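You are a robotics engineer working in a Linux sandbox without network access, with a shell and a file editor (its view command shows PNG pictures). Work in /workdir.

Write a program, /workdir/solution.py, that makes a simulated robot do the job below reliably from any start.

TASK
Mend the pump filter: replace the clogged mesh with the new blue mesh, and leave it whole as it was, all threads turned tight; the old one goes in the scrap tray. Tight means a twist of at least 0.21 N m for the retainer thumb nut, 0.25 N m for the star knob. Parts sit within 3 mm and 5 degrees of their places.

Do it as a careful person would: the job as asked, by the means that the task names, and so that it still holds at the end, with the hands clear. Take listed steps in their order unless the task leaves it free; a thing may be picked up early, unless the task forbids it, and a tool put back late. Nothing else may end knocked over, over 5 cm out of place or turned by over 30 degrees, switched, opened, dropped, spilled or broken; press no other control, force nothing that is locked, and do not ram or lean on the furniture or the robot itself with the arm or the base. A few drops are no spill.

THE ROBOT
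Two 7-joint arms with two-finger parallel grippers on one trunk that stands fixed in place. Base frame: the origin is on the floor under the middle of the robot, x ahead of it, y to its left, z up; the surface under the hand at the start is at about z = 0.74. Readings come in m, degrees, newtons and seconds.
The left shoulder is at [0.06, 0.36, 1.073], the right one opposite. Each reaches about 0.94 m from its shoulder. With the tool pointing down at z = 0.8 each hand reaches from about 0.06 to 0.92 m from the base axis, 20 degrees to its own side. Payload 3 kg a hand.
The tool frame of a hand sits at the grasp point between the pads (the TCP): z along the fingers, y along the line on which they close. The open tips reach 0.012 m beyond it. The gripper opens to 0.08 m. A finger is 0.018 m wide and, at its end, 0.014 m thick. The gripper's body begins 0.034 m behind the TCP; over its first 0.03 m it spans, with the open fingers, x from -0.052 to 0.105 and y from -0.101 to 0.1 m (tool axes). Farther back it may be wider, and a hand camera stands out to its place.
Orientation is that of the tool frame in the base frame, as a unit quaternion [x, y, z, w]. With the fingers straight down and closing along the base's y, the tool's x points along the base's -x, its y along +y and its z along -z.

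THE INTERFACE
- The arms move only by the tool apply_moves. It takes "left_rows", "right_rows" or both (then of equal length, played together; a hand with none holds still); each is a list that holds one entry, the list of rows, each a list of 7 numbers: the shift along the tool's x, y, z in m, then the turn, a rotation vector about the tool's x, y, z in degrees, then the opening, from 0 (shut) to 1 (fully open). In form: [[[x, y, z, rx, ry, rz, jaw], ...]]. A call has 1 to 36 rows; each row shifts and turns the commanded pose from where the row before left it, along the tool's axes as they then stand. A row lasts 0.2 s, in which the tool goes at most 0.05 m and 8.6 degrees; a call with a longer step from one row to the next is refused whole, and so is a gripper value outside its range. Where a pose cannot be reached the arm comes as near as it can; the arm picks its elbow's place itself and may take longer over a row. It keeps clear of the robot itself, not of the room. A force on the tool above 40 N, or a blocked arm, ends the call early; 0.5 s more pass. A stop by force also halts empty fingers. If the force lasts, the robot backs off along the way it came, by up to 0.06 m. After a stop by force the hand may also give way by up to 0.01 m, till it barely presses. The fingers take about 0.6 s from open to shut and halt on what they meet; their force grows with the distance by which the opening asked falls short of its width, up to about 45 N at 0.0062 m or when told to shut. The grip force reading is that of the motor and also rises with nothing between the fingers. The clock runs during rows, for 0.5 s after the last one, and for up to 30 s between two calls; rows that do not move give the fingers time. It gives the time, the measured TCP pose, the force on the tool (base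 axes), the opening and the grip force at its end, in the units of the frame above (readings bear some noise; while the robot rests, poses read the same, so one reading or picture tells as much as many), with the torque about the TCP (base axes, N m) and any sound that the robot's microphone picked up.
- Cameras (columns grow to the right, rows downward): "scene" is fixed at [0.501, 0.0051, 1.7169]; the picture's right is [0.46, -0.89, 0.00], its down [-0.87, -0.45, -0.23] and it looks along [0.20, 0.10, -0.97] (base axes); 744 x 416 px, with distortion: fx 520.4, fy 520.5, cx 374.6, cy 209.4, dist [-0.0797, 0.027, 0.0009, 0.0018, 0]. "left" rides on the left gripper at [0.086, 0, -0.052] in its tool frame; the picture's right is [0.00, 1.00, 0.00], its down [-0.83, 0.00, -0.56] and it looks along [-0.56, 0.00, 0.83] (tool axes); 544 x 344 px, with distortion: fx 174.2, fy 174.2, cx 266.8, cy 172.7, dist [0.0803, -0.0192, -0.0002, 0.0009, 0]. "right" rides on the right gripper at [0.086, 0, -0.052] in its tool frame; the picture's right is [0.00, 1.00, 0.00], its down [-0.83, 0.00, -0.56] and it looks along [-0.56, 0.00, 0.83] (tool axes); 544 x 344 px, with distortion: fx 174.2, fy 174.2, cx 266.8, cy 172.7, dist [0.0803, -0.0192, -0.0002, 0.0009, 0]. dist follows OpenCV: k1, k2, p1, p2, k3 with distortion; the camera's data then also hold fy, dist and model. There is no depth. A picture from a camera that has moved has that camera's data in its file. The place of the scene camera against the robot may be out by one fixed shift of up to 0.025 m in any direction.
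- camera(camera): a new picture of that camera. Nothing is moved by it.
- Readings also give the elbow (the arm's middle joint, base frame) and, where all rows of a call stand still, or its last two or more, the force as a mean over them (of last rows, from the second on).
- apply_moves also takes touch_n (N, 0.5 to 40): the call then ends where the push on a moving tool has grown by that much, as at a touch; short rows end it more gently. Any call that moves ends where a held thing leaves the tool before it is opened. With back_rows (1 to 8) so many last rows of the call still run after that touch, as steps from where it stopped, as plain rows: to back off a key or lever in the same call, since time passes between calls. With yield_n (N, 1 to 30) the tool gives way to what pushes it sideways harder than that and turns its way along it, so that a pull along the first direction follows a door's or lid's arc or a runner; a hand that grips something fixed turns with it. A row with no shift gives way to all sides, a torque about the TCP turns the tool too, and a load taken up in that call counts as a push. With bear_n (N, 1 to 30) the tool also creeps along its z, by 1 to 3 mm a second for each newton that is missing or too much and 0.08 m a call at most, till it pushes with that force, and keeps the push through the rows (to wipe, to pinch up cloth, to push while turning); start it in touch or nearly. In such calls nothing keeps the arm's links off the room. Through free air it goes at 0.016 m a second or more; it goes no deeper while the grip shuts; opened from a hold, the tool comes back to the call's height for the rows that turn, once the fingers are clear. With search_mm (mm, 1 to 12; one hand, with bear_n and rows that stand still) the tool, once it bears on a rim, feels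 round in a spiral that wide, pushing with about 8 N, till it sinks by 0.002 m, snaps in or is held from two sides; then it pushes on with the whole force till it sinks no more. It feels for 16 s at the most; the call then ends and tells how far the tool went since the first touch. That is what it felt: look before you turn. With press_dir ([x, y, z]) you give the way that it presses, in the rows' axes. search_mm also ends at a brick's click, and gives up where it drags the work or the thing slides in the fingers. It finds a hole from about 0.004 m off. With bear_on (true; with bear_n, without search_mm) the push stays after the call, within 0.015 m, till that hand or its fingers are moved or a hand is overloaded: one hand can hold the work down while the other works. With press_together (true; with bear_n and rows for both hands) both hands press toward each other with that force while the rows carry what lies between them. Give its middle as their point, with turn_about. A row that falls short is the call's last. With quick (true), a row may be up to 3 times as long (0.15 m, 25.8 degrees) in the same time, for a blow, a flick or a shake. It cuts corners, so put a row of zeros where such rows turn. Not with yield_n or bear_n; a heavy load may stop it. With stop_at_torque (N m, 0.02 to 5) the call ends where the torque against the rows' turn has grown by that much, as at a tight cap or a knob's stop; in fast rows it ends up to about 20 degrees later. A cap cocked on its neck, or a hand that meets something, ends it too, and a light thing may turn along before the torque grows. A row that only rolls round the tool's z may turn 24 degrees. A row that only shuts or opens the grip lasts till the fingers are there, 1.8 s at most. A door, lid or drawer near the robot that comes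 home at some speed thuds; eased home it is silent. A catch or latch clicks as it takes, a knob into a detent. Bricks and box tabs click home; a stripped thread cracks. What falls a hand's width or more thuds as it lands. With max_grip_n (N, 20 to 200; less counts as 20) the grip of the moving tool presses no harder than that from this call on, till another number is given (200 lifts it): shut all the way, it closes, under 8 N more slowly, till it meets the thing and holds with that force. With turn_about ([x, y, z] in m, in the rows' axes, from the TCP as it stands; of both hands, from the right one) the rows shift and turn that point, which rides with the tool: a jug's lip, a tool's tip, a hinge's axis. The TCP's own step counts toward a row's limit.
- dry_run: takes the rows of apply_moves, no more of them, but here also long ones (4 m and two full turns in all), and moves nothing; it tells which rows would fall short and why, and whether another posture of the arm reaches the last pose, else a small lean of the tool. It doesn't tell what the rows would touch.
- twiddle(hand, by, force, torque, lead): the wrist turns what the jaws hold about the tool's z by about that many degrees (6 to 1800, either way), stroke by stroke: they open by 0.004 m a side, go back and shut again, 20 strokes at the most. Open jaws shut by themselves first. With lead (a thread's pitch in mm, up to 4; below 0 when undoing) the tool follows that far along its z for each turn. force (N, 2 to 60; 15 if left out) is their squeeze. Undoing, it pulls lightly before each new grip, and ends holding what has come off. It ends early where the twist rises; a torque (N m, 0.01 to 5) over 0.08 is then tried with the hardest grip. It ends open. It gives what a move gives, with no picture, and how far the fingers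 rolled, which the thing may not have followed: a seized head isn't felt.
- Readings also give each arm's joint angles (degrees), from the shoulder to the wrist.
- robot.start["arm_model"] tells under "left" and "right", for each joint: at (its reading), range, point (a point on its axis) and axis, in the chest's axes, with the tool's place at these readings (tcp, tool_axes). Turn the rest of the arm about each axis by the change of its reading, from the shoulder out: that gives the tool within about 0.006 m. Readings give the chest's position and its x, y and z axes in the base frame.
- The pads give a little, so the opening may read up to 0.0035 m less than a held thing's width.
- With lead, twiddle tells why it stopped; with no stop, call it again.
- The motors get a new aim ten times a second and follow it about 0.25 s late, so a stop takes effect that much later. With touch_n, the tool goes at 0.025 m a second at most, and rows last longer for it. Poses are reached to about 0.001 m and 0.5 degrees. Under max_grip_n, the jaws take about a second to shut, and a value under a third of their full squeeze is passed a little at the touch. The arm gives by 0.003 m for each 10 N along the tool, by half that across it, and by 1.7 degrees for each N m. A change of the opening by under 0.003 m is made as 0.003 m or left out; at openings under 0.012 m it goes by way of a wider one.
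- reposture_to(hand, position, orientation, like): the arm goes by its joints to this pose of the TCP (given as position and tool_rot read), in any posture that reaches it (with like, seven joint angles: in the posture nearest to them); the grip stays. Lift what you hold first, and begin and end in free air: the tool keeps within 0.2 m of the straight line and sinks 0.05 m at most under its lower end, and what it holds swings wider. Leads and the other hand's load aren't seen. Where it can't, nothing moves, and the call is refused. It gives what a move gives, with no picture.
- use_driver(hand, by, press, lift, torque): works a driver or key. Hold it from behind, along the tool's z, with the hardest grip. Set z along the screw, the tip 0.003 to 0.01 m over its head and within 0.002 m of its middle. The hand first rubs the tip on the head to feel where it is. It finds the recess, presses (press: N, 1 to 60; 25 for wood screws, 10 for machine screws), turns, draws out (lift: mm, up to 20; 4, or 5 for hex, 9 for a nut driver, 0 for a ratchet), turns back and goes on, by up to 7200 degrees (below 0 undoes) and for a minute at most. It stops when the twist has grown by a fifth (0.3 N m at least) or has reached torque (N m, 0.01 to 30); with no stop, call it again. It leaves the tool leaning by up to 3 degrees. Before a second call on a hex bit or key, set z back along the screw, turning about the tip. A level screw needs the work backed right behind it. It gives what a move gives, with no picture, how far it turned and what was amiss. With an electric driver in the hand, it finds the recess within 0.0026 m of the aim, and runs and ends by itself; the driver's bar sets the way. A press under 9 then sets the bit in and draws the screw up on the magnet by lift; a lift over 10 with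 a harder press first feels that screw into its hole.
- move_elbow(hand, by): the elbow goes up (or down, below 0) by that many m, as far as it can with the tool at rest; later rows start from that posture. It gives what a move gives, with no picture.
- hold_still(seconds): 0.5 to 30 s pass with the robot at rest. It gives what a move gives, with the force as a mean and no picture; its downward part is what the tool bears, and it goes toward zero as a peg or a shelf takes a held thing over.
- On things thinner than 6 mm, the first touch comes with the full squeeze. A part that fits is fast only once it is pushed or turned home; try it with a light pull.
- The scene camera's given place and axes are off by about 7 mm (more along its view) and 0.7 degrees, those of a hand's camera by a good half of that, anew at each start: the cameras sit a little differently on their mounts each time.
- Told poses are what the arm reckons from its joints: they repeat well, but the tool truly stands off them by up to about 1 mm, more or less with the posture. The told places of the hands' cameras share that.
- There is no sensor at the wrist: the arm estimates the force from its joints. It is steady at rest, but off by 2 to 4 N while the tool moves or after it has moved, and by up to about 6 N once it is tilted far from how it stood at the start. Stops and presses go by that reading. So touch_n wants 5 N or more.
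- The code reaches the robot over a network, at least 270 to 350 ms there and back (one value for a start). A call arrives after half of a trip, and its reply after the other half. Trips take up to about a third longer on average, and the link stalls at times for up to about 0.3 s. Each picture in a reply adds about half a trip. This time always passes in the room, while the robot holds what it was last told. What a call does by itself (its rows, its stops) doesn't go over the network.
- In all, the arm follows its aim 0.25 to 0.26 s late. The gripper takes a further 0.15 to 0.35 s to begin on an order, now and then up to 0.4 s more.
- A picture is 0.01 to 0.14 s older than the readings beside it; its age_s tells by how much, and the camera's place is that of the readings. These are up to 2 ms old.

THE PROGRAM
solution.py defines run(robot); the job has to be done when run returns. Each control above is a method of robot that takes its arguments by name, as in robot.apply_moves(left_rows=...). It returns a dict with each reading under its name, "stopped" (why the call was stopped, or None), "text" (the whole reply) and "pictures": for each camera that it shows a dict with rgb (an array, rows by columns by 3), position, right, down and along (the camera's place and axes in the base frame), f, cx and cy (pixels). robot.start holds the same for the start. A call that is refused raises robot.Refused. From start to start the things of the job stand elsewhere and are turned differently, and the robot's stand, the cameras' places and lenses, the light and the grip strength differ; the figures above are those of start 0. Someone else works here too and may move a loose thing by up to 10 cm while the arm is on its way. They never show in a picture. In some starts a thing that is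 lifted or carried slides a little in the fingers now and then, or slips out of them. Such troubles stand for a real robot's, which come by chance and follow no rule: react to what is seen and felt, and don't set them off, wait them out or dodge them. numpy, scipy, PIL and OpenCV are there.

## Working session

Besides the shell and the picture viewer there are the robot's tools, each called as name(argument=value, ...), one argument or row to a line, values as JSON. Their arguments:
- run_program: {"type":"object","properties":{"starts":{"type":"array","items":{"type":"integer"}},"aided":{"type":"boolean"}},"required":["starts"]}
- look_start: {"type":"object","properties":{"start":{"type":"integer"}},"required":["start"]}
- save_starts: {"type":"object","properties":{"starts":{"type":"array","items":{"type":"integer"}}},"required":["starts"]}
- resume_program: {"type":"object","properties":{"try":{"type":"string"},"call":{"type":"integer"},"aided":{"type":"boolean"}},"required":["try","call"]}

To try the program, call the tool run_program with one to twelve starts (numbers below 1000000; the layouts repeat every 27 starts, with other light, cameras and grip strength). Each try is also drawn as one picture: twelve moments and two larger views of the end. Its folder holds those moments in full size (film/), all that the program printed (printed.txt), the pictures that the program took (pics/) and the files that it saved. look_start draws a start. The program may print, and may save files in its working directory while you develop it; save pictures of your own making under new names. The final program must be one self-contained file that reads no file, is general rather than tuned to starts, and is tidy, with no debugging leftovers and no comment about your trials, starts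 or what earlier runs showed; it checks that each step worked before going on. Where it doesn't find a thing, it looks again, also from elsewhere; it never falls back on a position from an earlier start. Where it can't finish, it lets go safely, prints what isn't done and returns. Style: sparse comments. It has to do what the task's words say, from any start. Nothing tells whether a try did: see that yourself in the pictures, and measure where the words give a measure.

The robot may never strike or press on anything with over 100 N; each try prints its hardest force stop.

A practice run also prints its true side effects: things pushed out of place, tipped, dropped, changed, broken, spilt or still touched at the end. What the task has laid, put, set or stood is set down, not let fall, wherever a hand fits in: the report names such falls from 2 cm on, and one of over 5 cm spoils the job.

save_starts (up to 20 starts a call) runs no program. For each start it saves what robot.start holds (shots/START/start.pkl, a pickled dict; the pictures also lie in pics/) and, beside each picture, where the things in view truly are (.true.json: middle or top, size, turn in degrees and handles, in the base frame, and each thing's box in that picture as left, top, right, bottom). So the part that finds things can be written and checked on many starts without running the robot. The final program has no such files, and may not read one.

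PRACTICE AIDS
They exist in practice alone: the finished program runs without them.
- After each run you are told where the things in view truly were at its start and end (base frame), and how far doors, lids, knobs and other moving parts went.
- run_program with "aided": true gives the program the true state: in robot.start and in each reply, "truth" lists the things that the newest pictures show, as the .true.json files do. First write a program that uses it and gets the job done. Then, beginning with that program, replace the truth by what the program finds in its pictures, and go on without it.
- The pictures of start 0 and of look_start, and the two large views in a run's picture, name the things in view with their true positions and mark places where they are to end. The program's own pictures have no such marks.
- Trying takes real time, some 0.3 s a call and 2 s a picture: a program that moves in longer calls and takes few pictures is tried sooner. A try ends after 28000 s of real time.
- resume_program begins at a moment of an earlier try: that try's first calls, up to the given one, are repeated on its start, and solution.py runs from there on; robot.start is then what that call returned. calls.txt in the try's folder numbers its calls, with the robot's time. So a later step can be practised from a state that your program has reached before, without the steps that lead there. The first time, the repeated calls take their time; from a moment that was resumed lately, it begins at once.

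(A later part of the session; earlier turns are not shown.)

View /workdir/runs/023_start1008/film.png

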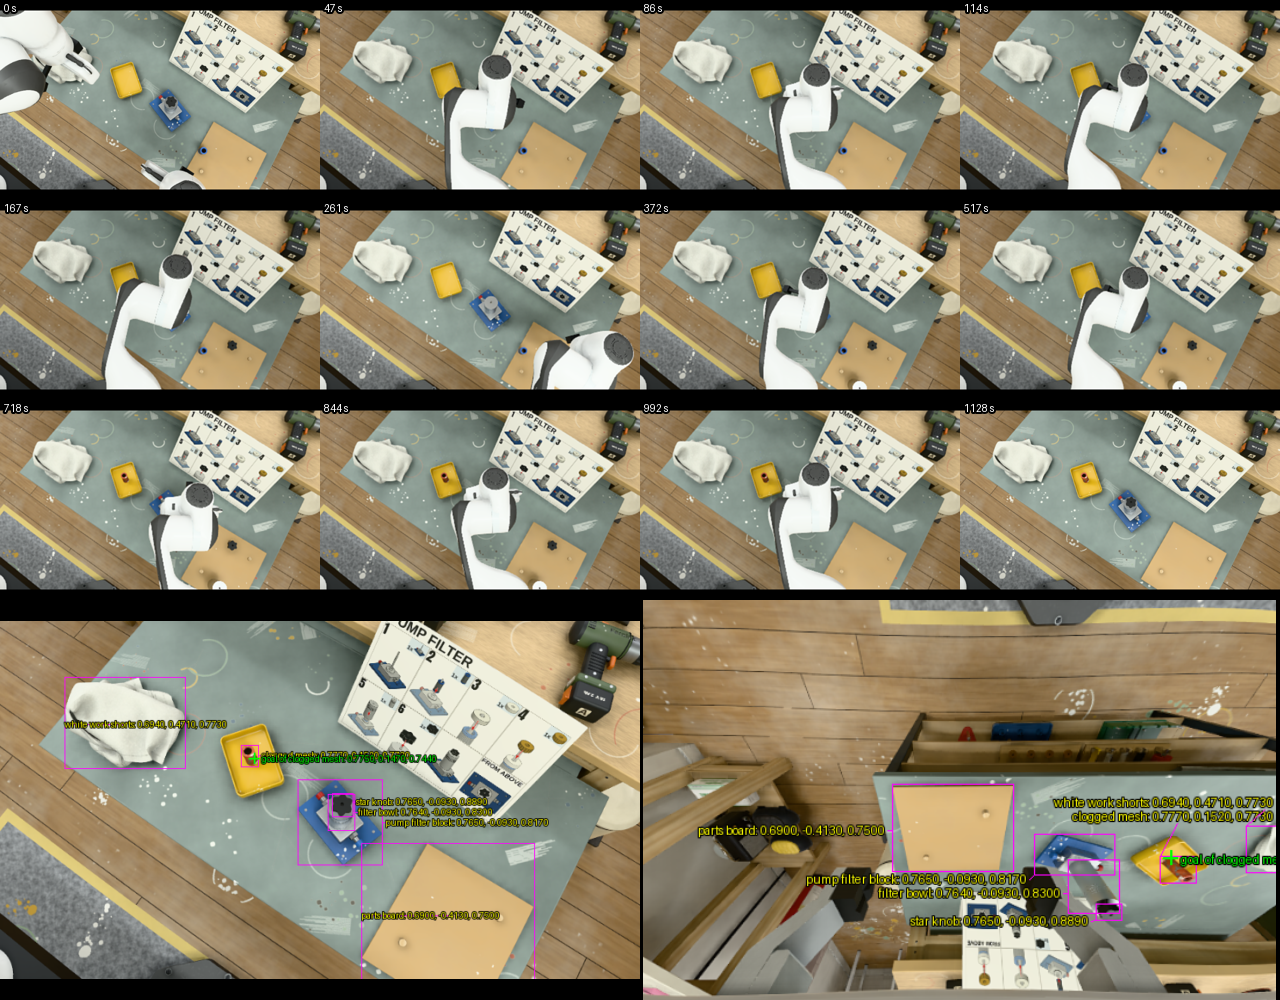

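```bash
cd /workdir; md5sum solution.py; wc -l solution.py src/*.py; ls runs | tail -15
```

```text
c0207fbbfbc18e69521ae4db01bd6a28  solution.py
  1408 solution.py
   131 src/a_base.py
   240 src/b_vision.py
   184 src/c_parts.py
   170 src/d_arm.py
   210 src/e_scene.py
   493 src/f_job.py
  2836 total
022_start92
022_start93
022_start95
023_start1000
023_start1001
023_start1002
023_start1003
023_start1004
023_start1005
023_start1006
023_start1007
023_start1008
023_start1009
023_start1010
023_start1011
```

```bash
cd /workdir; sed -n 1,480p solution.py
```

```text
"""Mend the pump filter: strip its stud, swap the mesh, build it up again and tighten the threads.

Lengths are in metres and angles in degrees. A pose is a 4 x 4 matrix in the base frame. A part's
frame lies at its middle, with z along its axis towards its top.
"""
from contextlib import suppress
from dataclasses import dataclass
from itertools import chain

import cv2
import numpy as np
from scipy.spatial.transform import Rotation

TABLE = 0.74
BOARD_TOP = TABLE + 0.008
PLATE_TOP = TABLE + 0.008
BODY_TOP = TABLE + 0.041
STUD_TOP = TABLE + 0.154
TRAY_FLOOR = TABLE + 0.004
TRAY_RIM = TABLE + 0.025
PLATE, BODY, BOARD, TRAY = (0.0803, 0.0553), (0.0417, 0.0337), (0.13, 0.14), (0.075, 0.055)  # half sizes
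UP = np.array([0.0, 0.0, 1.0])
DOWN = np.diag([-1.0, 1.0, -1.0])


class Mishap(Exception):
    """A step went wrong in a way that a fresh look may mend."""


class Slip(Mishap):
    """A part has left the fingers."""


@dataclass(frozen=True)
class Part:
    name: str
    colour: str
    radius: float
    bore: float   # radius of the hole in its top
    length: float
    side: float   # length at the full radius, from the top; the rest is a hub
    foot: float   # height of its underside in the built filter
    two_ended: bool = False
    pitch: float = 0.0

    @property
    def seat(self):
        return self.foot + self.length / 2


KNOB = Part("star knob", "dark", 0.0205, 0.0027, 0.019, 0.0123, TABLE + 0.140, pitch=0.001)
BOWL = Part("bowl", "pale", 0.0262, 0.0029, 0.099, 0.099, BODY_TOP)
NUT = Part("thumb nut", "brass", 0.0136, 0.0036, 0.014, 0.0096, TABLE + 0.115, pitch=0.00125)
RETAINER = Part("retainer", "pale", 0.0162, 0.0038, 0.010, 0.010, TABLE + 0.105, two_ended=True)
OLD_MESH = Part("clogged mesh", "rust", 0.014, 0.0085, 0.058, 0.058, TABLE + 0.047, two_ended=True)
NEW_MESH = Part("blue mesh", "blue", 0.014, 0.0085, 0.058, 0.058, TABLE + 0.047, two_ended=True)


def turns(vectors):
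    return Rotation.from_rotvec(vectors, degrees=True).as_matrix()


def turn(*vector):
    return turns(vector)


def turn_vector(matrix):
    return Rotation.from_matrix(matrix).as_rotvec(degrees=True)


def pose(position=(0, 0, 0), rotation=np.eye(3)):
    """One pose, or a stack of them."""
    matrix = np.tile(np.eye(4), np.broadcast_shapes(np.shape(position)[:-1], rotation.shape[:-2]) + (1, 1))
    matrix[..., :3, :3], matrix[..., :3, 3] = rotation, position
    return matrix


def flat(x, y, z=0.0, yaw=0.0):
    return pose((x, y, z), turn(0, 0, yaw))


def shifted(frame, x=0.0, y=0.0, z=0.0):
    return pose((x, y, z)) @ frame


def apply(frames, points):
    return points @ np.swapaxes(frames[..., :3, :3], -1, -2) + frames[..., None, :3, 3]


def grid(*axes):
    return np.stack(np.meshgrid(*axes, indexing="ij"), -1).reshape(-1, len(axes))


def span(half, step):
    count = int(round(half / step))
    return np.arange(-count, count + 1) * step


def circle(radius, z, count=24):
    angle = np.arange(count) * 2 * np.pi / count
    return np.stack([radius * np.cos(angle), radius * np.sin(angle), np.full(count, z)], -1)


def drum(radius, low, high):
    return np.vstack([circle(radius, low), circle(radius, high)])


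def box(half, low, high):
    return grid((-half[0], half[0]), (-half[1], half[1]), (low, high))


def unit(vectors):
    return vectors / (np.linalg.norm(vectors, axis=-1, keepdims=True) + 1e-12)


def angle_between(a, b):
    return np.degrees(np.arctan2(np.linalg.norm(np.cross(a, b), axis=-1), a @ b))


def bearing(vector):
    return np.degrees(np.arctan2(vector[..., 1], vector[..., 0]))


def offset(a, b):
    """Shift and turn from one pose to another, along the base's axes."""
    return b[:3, 3] - a[:3, 3], turn_vector(b[:3, :3] @ a[:3, :3].T)


def distance(a, b):
    """Distance between two poses, seen from above."""
    return np.linalg.norm(a[..., :2, 3] - b[..., :2, 3], axis=-1)


# ---------------------------------------------------------------- pictures

PLATE_CONTRAST = np.array([-1.2, -0.2, 0.8])  # weights of log red, green and blue
TABLE_COLOUR = np.array([0.91, 1.0, 0.935])


def ramp(value, middle, width):
    return np.clip((value - middle) / width, -1, 1)


class View:
    """A hand camera's picture, with colour and edge maps and the camera's corrected pose."""

    def __init__(self, picture, hand, opening, mount, balance):
        self.hand = hand
        self.told = pose(picture["position"], np.array([picture[k] for k in ("right", "down", "along")]).T)
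        self.focal = np.array([picture["f"], picture.get("fy", picture["f"])])
        self.centre = np.array([picture["cx"], picture["cy"]])
        self.lens = np.asarray(picture.get("dist", np.zeros(5)))
        self.mount(mount)

        self.rgb = cv2.GaussianBlur((picture["rgb"] * balance).astype(np.float32), (0, 0), 0.8)
        self.log = np.log(self.rgb + 25)
        red, green, blue = cv2.split(self.log)
        light = self.log.mean(2)
        greenish = (red < green) & (abs(blue - red) < 0.2) & (light > 4.4)
        light = light - np.median(light[greenish] if greenish.sum() > 2000 else light)
        black = ramp(light, -0.7, -0.25)
        plain = np.maximum(ramp(abs(blue - red), 0.27, -0.1), black)
        dx, dy = (cv2.Sobel(self.log, -1, *order, scale=1 / 8) for order in ((1, 0), (0, 1)))
        xx, xy, yy = (dx * dx).sum(2), (dx * dy).sum(2), (dy * dy).sum(2)
        self.direction = ((xx - yy) + 2j * xy) / (xx + yy + 0.04 ** 2)
        spot = cv2.morphologyEx(light, cv2.MORPH_BLACKHAT, np.ones((13, 13), np.uint8))
        self.colour = {
            "blue": ramp(blue - red, 0.27, 0.12),
            "tan": np.minimum(ramp(red - blue, 0.24, 0.1), ramp(red - green, 0.04, 0.05)),
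            "brass": np.minimum(ramp(red - blue, 0.22, 0.1), ramp(red - green, 0.33, -0.08)),
            "rust": ramp(red - green, 0.28, 0.1),
            "dark": np.minimum(ramp(light, 0.0, -0.25), plain),
            "glossy": np.minimum(np.maximum(ramp(light, 0.0, -0.25), 0.3), plain),
            "pale": np.minimum(ramp(light, -0.05, 0.2), plain),
            "metal": ramp(blue - red, 0.25, -0.1) * 0.5,
            "hole": cv2.dilate(np.maximum(ramp(spot, 0.3, 0.15), black), None),
            "edge": cv2.dilate(ramp(np.sqrt(xx + yy), 0.05, 0.03), None),
            "table": np.minimum.reduce([ramp(red - green, 0.01, -0.03), ramp(abs(light + 0.15), 0.45, -0.1),
                                        ramp(abs(blue - red), 0.22, -0.1)]),
        }

        self.clear = np.zeros(light.shape, np.uint8)
        self.clear[3:-3, 3:-3] = 1
        self.hide(apply(hand, grid((0.018, -0.02), span(0.1, 0.02), (-0.034, -0.05))))
        for side in (-1, 1):
            for inner, outer, front, back in ((0.0, 0.014, 0.012, -0.011), (0.009, 0.03, -0.004, -0.034)):
                across = side * (opening / 2 + np.array([inner, outer]))
                self.hide(apply(hand, grid((-0.009, 0.009), across, (front, back))), margin=2)

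    def mount(self, error):
        self.frame = self.told @ pose(error[:3], turn(*error[3:6]))

    def project(self, points):
        local = (points - self.frame[:3, 3]) @ self.frame[:3, :3]
        depth = np.maximum(local[..., 2], 1e-4)
        x, y = local[..., 0] / depth, local[..., 1] / depth
        k1, k2, p1, p2, k3 = self.lens
        r2 = np.minimum(x * x + y * y, 3.6)
        gain = 1 + r2 * (k1 + r2 * (k2 + r2 * k3)) + 2 * (p1 * y + p2 * x)
        return np.stack([x * gain + p2 * r2, y * gain + p1 * r2], -1).clip(-20, 20) * self.focal + self.centre

    def hide(self, points, margin=3, mask=None):
        """Mask the outline of a convex solid."""
        mask = self.clear if mask is None else mask
        hull = cv2.convexHull(self.project(points).round().astype(np.int32))
        cv2.fillConvexPoly(mask, hull, 0)
        cv2.polylines(mask, [hull], True, 0, 2 * margin - 1)
        return mask

    def read(self, image, pixels):
        index = pixels.round().astype(int)
        return image[index[..., 1].clip(0, len(image) - 1), index[..., 0].clip(0, image.shape[1] - 1)]

    def trace(self, points, tangents):
        """Pixels and unit normals of contour points."""
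        pixels = self.project(points)
        along = self.project(points + 1e-4 * tangents) - pixels
        return pixels, unit(along[..., ::-1] * (1, -1))

    def snap(self, pixels, normals, reach, channel):
        """Offset along each normal to the strongest edge near by, and the edge's strength."""
        steps = span(reach + 1, 0.5)
        line = (pixels[:, None] + steps[:, None] * normals[:, None]).astype(np.float32)
        profile = cv2.remap(self.log, line[..., 0], line[..., 1], cv2.INTER_CUBIC)
        slope = profile[:, 2:] - profile[:, :-2]
        strength = np.linalg.norm(slope, axis=2) if channel is None else abs(slope @ channel)
        steps = steps[1:-1]
        peak = (strength[:, 1:-1] >= strength[:, :-2]) & (strength[:, 1:-1] > strength[:, 2:])
        worth = peak * strength[:, 1:-1] * np.exp(-0.5 * (steps[1:-1] / reach) ** 2)
        rows, best = np.arange(len(pixels)), worth.argmax(1) + 1
        before, at, after = (strength[rows, best + k] for k in (-1, 0, 1))
        fine = 0.25 * (after - before) / np.maximum(2 * at - before - after, 1e-6)
        return steps[best] + fine.clip(-0.5, 0.5), at * peak[rows, best - 1]


def white_balance(view):
    """Gains of red, green and blue that give the table its own colour."""
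    pixels = view.project(grid(np.arange(0.66, 0.88, 0.005), span(0.3, 0.005), [TABLE]))
    colours = view.read(view.rgb, pixels[view.read(view.clear, pixels) > 0]) + 1
    casts, cast = np.log(colours / colours[:, 1:2] / TABLE_COLOUR), np.zeros(3)
    for width in (0.3, 0.15, 0.08):
        near = abs(casts - cast).max(1) < width
        cast = np.median(casts[near], 0) if near.any() else cast
    return np.exp(-cast)


def fit_edges(views, contours, start, spread, reaches, channel=None):
    """Fit parameters so that contours(parameters, view) lie on edges in the pictures.

    contours gives pixels, normals and a weight for each point; spread is the uncertainty of start.
    Returns the parameters and the share of the visible contour that lies on an edge.
    """
    start, spread = np.asarray(start, float), np.asarray(spread, float)
    state, share = np.zeros(len(start)), 0.0

    def measure(trial):
        found = [contours(start + trial * spread, view) for view in views]
        return [np.concatenate(column) for column in zip(*found)], found

    for reach in reaches:
        (pixels, normals, weights), found = measure(state)
        snapped = [view.snap(f[0], f[1], reach, channel) for view, f in zip(views, found)]
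        offsets, strengths = (np.concatenate(column) for column in zip(*snapped))
        trust = weights * strengths ** 2 / (strengths ** 2 + 0.03 ** 2)
        slopes = np.array([((measure(state + 0.01 * axis)[0][0] - pixels) * normals).sum(1) / 0.01
                           for axis in np.eye(len(start))]).T
        step = np.zeros(len(start))
        for _ in range(4):
            weighted = slopes.T * (trust / (1 + ((offsets - slopes @ step) / (0.3 * reach)) ** 2))
            step = np.linalg.solve(weighted @ slopes + np.eye(len(start)), weighted @ offsets - state)
        state = state + step
        on_edge = (abs(offsets - slopes @ step) < 0.8) & (strengths > 0.02)
        share = (weights * on_edge).sum() / max(weights.sum(), 20)
    return start + state * spread, share


def find_pattern(views, height, fields, yaws, farthest):
    """Best place and score of a flat pattern of fields (colour, half sizes, shift in x, weight).

    Each field leaves out what the fields before it cover.
    """
    cell = 0.004
    xs, ys = np.arange(0.3, 1.25, cell), np.arange(-0.9, 0.9, cell)
    pixels = [view.project(grid(xs, ys, (height,))) for view in views]
    clear = np.array([view.read(view.clear, p) for view, p in zip(views, pixels)], np.float32)
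    clear /= np.maximum(clear.sum(0), 1)
    images = [(clear * [view.read(view.colour[field[0]], p) for view, p in zip(views, pixels)]).sum(0)
              for field in fields]
    side = span(max(np.hypot(half[0] + shift, half[1]) for _, half, shift, _ in fields), cell)
    best = (None, -np.inf)
    for yaw in yaws:
        local = grid(side, side) @ turn(0, 0, yaw)[:2, :2]
        score, taken = 0.0, np.zeros(len(local), bool)
        for image, (_, half, shift, weight) in zip(images, fields):
            inside = (abs(local - (shift, 0)) < half).all(1) & ~taken
            taken |= inside
            if weight:
                kernel = (inside * weight / inside.sum()).reshape(len(side), -1)
                score += cv2.filter2D(image.reshape(len(xs), -1), -1, kernel, borderType=cv2.BORDER_CONSTANT)
        i, j = np.unravel_index(score[xs < farthest].argmax(), score.shape)
        if score[i, j] > best[1]:
            best = (flat(xs[i], ys[j], 0, yaw), score[i, j])
    return best


def find_fixture(views, name):
    """Place of the block, board or tray: a rectangle of its colour with table all round, or None."""
    colour, height, half, hollow, border, farthest = {
        "block": ("blue", PLATE_TOP, PLATE, (0.05, 0.036), 0.016, 0.93),
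        "board": ("tan", BOARD_TOP, BOARD, (0.1, 0.11), 0.02, 1.05),
        "tray": ("tan", (TABLE + TRAY_RIM) / 2, TRAY, (0.04, 0.02), 0.035, 1.05),
    }[name]
    fields = [(colour, hollow, 0, 0), (colour, half, 0, 0.5), ("table", np.add(half, border), 0, 0.5)]
    place, score = find_pattern(views, height, fields, range(-90, 90, 3), farthest)
    return place if score > 0.25 else None


# ---------------------------------------------------------------- the filter block

def block_contours(block, view, swell, masks, mark):
    """The outline of the blue plate, the rim of the bright body and the mark: a circle on the stud."""
    eye = apply(np.linalg.inv(block), view.frame[None, :3, 3])[0]
    points, tangents, kinds = [], [], []
    for kind, (half, z) in enumerate(((PLATE, PLATE_TOP), (BODY, BODY_TOP - 0.002))):
        for normal in np.array([(1, 0, 0), (0, 1, 0), (-1, 0, 0), (0, -1, 0)]):
            tangent = np.cross(UP, normal)
            out, along = abs(normal[:2]) @ half, abs(tangent[:2]) @ half
            steps = span(along - 0.006, 0.004)
            drop = swell[2] if kind == 0 and eye @ normal > out else 0.0
            points.append(normal * (out + swell[kind]) + steps[:, None] * tangent + (z - drop) * UP)
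            tangents += [tangent] * len(steps)
            kinds += [kind] * len(steps)
    if mark:
        points.append(circle(mark[0] + swell[3], mark[1], 48))
        tangents += list(np.cross(UP, circle(1, 0, 48)))
        kinds += [2] * 48
    pixels, normals = view.trace(apply(block, np.vstack(points)), np.array(tangents) @ block[:3, :3].T)
    return pixels, normals, np.choose(kinds, [view.read(mask, pixels) for mask in masks]).astype(float)


def block_masks(block, view, column):
    body = view.hide(apply(block, drum(column, BODY_TOP, STUD_TOP + 0.005)), mask=view.clear.copy())
    plate = view.hide(apply(block, box(BODY, PLATE_TOP, BODY_TOP)), mask=body.copy())
    view.hide(apply(block, box((0.076, 0.011), PLATE_TOP + 0.008, BODY_TOP - 0.006)), mask=plate)
    for side in (-1, 1):
        view.hide(apply(block, box((0.008, 0.011), BODY_TOP - 0.02, BODY_TOP) + (side * 0.049, 0, 0)), mask=body)
    return plate, body, view.clear


def fit_block(views, block, column, mount=None, mark=None):
    """Refine the block's pose and, if one is given, the camera's mount error.

    column is the radius of what stands on the stud. Returns the pose, its score and the mount error.
    """
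    size = 7 if mount is None else 13
    values = np.r_[block[:2, 3], bearing(block[:3, 0]), 0, 0, 0.003, 0, np.zeros(6) if mount is None else mount][:size]
    spreads = np.r_[0.004, 0.004, 2.8, 0.0005, 0.0005, 0.003, 0.0005, [0.004] * 3, [0.5] * 3][:size]

    def contours(trial, view):
        if mount is not None:
            view.mount(trial[7:])
        return block_contours(flat(*trial[:2], 0, trial[2]), view, trial[3:7], masks[view], mark)

    for reaches in ((7, 5, 4), (3, 2, 1.5)):
        masks = {view: block_masks(block, view, column) for view in views}
        values, share = fit_edges(views, contours, values, spreads, reaches, PLATE_CONTRAST)
        block = flat(*values[:2], 0, values[2])
        for view in views:
            contours(values, view)
    return block, share, values[7:]


# ---------------------------------------------------------------- the loose parts

LOBE_DEPTH, HUB_RADIUS, MOUTH_RADIUS, RING_WIDTH = 0.0045, 0.009, 0.022, 0.0055


def rings(part):
    """Circular edges as (radius, z, end that it lies on, whether the side shows it too)."""
    r, top = part.radius, part.length / 2
    found = [(r, top, 1, True), (part.bore, top, 1, False), (r, top - part.side, -1, True),
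             (MOUTH_RADIUS if part is BOWL else part.bore, -top, -1, False)]
    if part is KNOB:
        found.append((HUB_RADIUS, -top, -1, False))
    if part is NEW_MESH:
        found += [(r, end * (top - RING_WIDTH), 0, True) for end in (-1, 1)]
    return found


def eye_in(frames, view):
    return np.einsum("mi,mij->mj", view.frame[:3, 3] - frames[:, :3, 3], frames[:, :3, :3])


def on_side(eye, radius, heights, angles):
    """Points on a cylinder, at angles from the line that faces the eye."""
    angles = np.arctan2(eye[:, 1], eye[:, 0])[:, None] + angles + np.zeros_like(heights)
    return np.stack([radius * np.cos(angles), radius * np.sin(angles), heights + 0 * angles], -1)


def part_contours(part, frames, view):
    """Pixels, normals and weights of a part's edges for a stack of poses."""
    eye = eye_in(frames, view)
    points, tangents, weights = [], [], []
    for radius, z, end, sided in rings(part):
        ring = circle(radius, z, 36 if radius > 0.01 else 18)
        if part is KNOB and sided:
            ring[:, :2] *= 1 - LOBE_DEPTH / radius * np.sin(np.arange(36) * np.pi / 6)[:, None] ** 2
        tangent = (np.roll(ring, -1, 0) - np.roll(ring, 1, 0)) / radius
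        sight = unit(eye[:, None] - ring)
        by_side = ((sight * np.cross(tangent, UP)).sum(-1) > 0) & ((sight[..., :2] * ring[:, :2]).sum(-1) > 0)
        points.append(ring + 0 * sight)
        tangents.append(tangent + 0 * sight)
        weights.append((end * sight[..., 2] > 0.12) | (sided & by_side))
    if part is not KNOB:
        away = np.hypot(eye[:, 0], eye[:, 1])[:, None]
        heights = span(part.side / 2 - 0.003, 0.003) + (part.length - part.side) / 2
        for side in (-1, 1):
            points.append(on_side(eye, part.radius, heights, side * np.arccos(np.minimum(part.radius / away, 1))))
            tangents.append(UP + 0 * points[-1])
            weights.append(away + 0 * heights > 1.5 * part.radius)
    points, tangents, weights = (np.concatenate(column, 1) for column in (points, tangents, weights))
    pixels, normals = view.trace(apply(frames, points), tangents @ np.swapaxes(frames[:, :3, :3], 1, 2))
    return pixels, normals, (weights * view.read(view.clear, pixels)).astype(float)


def colour_score(part, frames, views):
    """How well the colours on a part agree with each pose, from -1 to 1."""
    top, total, weight = part.length / 2, 0.0, 0.0
    wide = part.radius - (LOBE_DEPTH if part is KNOB else 0)
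    all_round = np.arange(8) * np.pi / 4
    angles, heights = grid((-0.7, 0, 0.7), (-1, 1)).T
    for view in views:
        eye = eye_in(frames, view)
        end = np.sign(eye[:, 2:])
        end_on = (abs(eye[:, 2:]) - top) / np.linalg.norm(eye, axis=1, keepdims=True) > 0.3
        side_on = np.hypot(eye[:, :1], eye[:, 1:2]) > 0.4 * abs(eye[:, 2:])
        mouth = (end < 0) & (part is BOWL)
        face = on_side(eye, (wide + part.bore) / 2, end * top, all_round)
        side = on_side(eye, wide, top - part.side * (0.5 + 0.22 * heights), angles)
        patches = [
            (face, "glossy" if part is KNOB else part.colour, 1.0 * end_on * ~mouth),
            (on_side(eye, 0.3 * part.bore, end * top, all_round[::2]), "hole", 1.0 * end_on),
            (side, {NEW_MESH: "dark", BOWL: "metal"}.get(part, part.colour), min(top * 40, 1.2) * side_on),
            (on_side(eye, part.radius, np.cos(all_round).round() * -end * top, all_round), "edge", 0.8 * end ** 2),
        ]
        if part is NEW_MESH:
            patches.append((on_side(eye, wide, heights * (top - RING_WIDTH / 2), angles), "blue", 1.3 * side_on))
        if part is BOWL:  # lying, it mirrors the ceiling
            along, across = grid(span(0.04, 0.02), (-0.3, 0.3)).T
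            patches.append((on_side(eye, wide, along, across), "pale", 1.0 * side_on * lies(frames)[:, None]))
        for points, colour, weights in patches:
            pixels = view.project(apply(frames, points))
            weights = weights * view.read(view.clear, pixels)
            total += (weights * view.read(view.colour[colour], pixels)).sum(1)
            weight += weights.sum(1)
    return total / np.maximum(weight, 14)


def edge_score(part, frames, views):
    total, weight = 0.0, 0.0
    for view in views:
        pixels, normals, weights = part_contours(part, frames, view)
        wanted = (normals[..., 0] - 1j * normals[..., 1]) ** 2
        total += (weights * (view.read(view.direction, pixels) * wanted).real).sum(1)
        weight += weights.sum(1)
    return total / np.maximum(weight, 40)


def nudged(frame, steps):
    """The pose shifted and turned about its own origin, along the base's axes, for each of steps."""
    steps = np.atleast_2d(steps)
    return pose(frame[:3, 3] + steps[:, :3], turns(steps[:, 3:]) @ frame[:3, :3])


def around(frame, reach, swing=0):
    """Poses near one that rests on something, shifted and turned on that surface."""
    return nudged(frame, grid(span(reach, 0.0015), span(reach, 0.0015), [0], [0], [0], span(swing, 3)))


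def rank(part, options, views, count):
```

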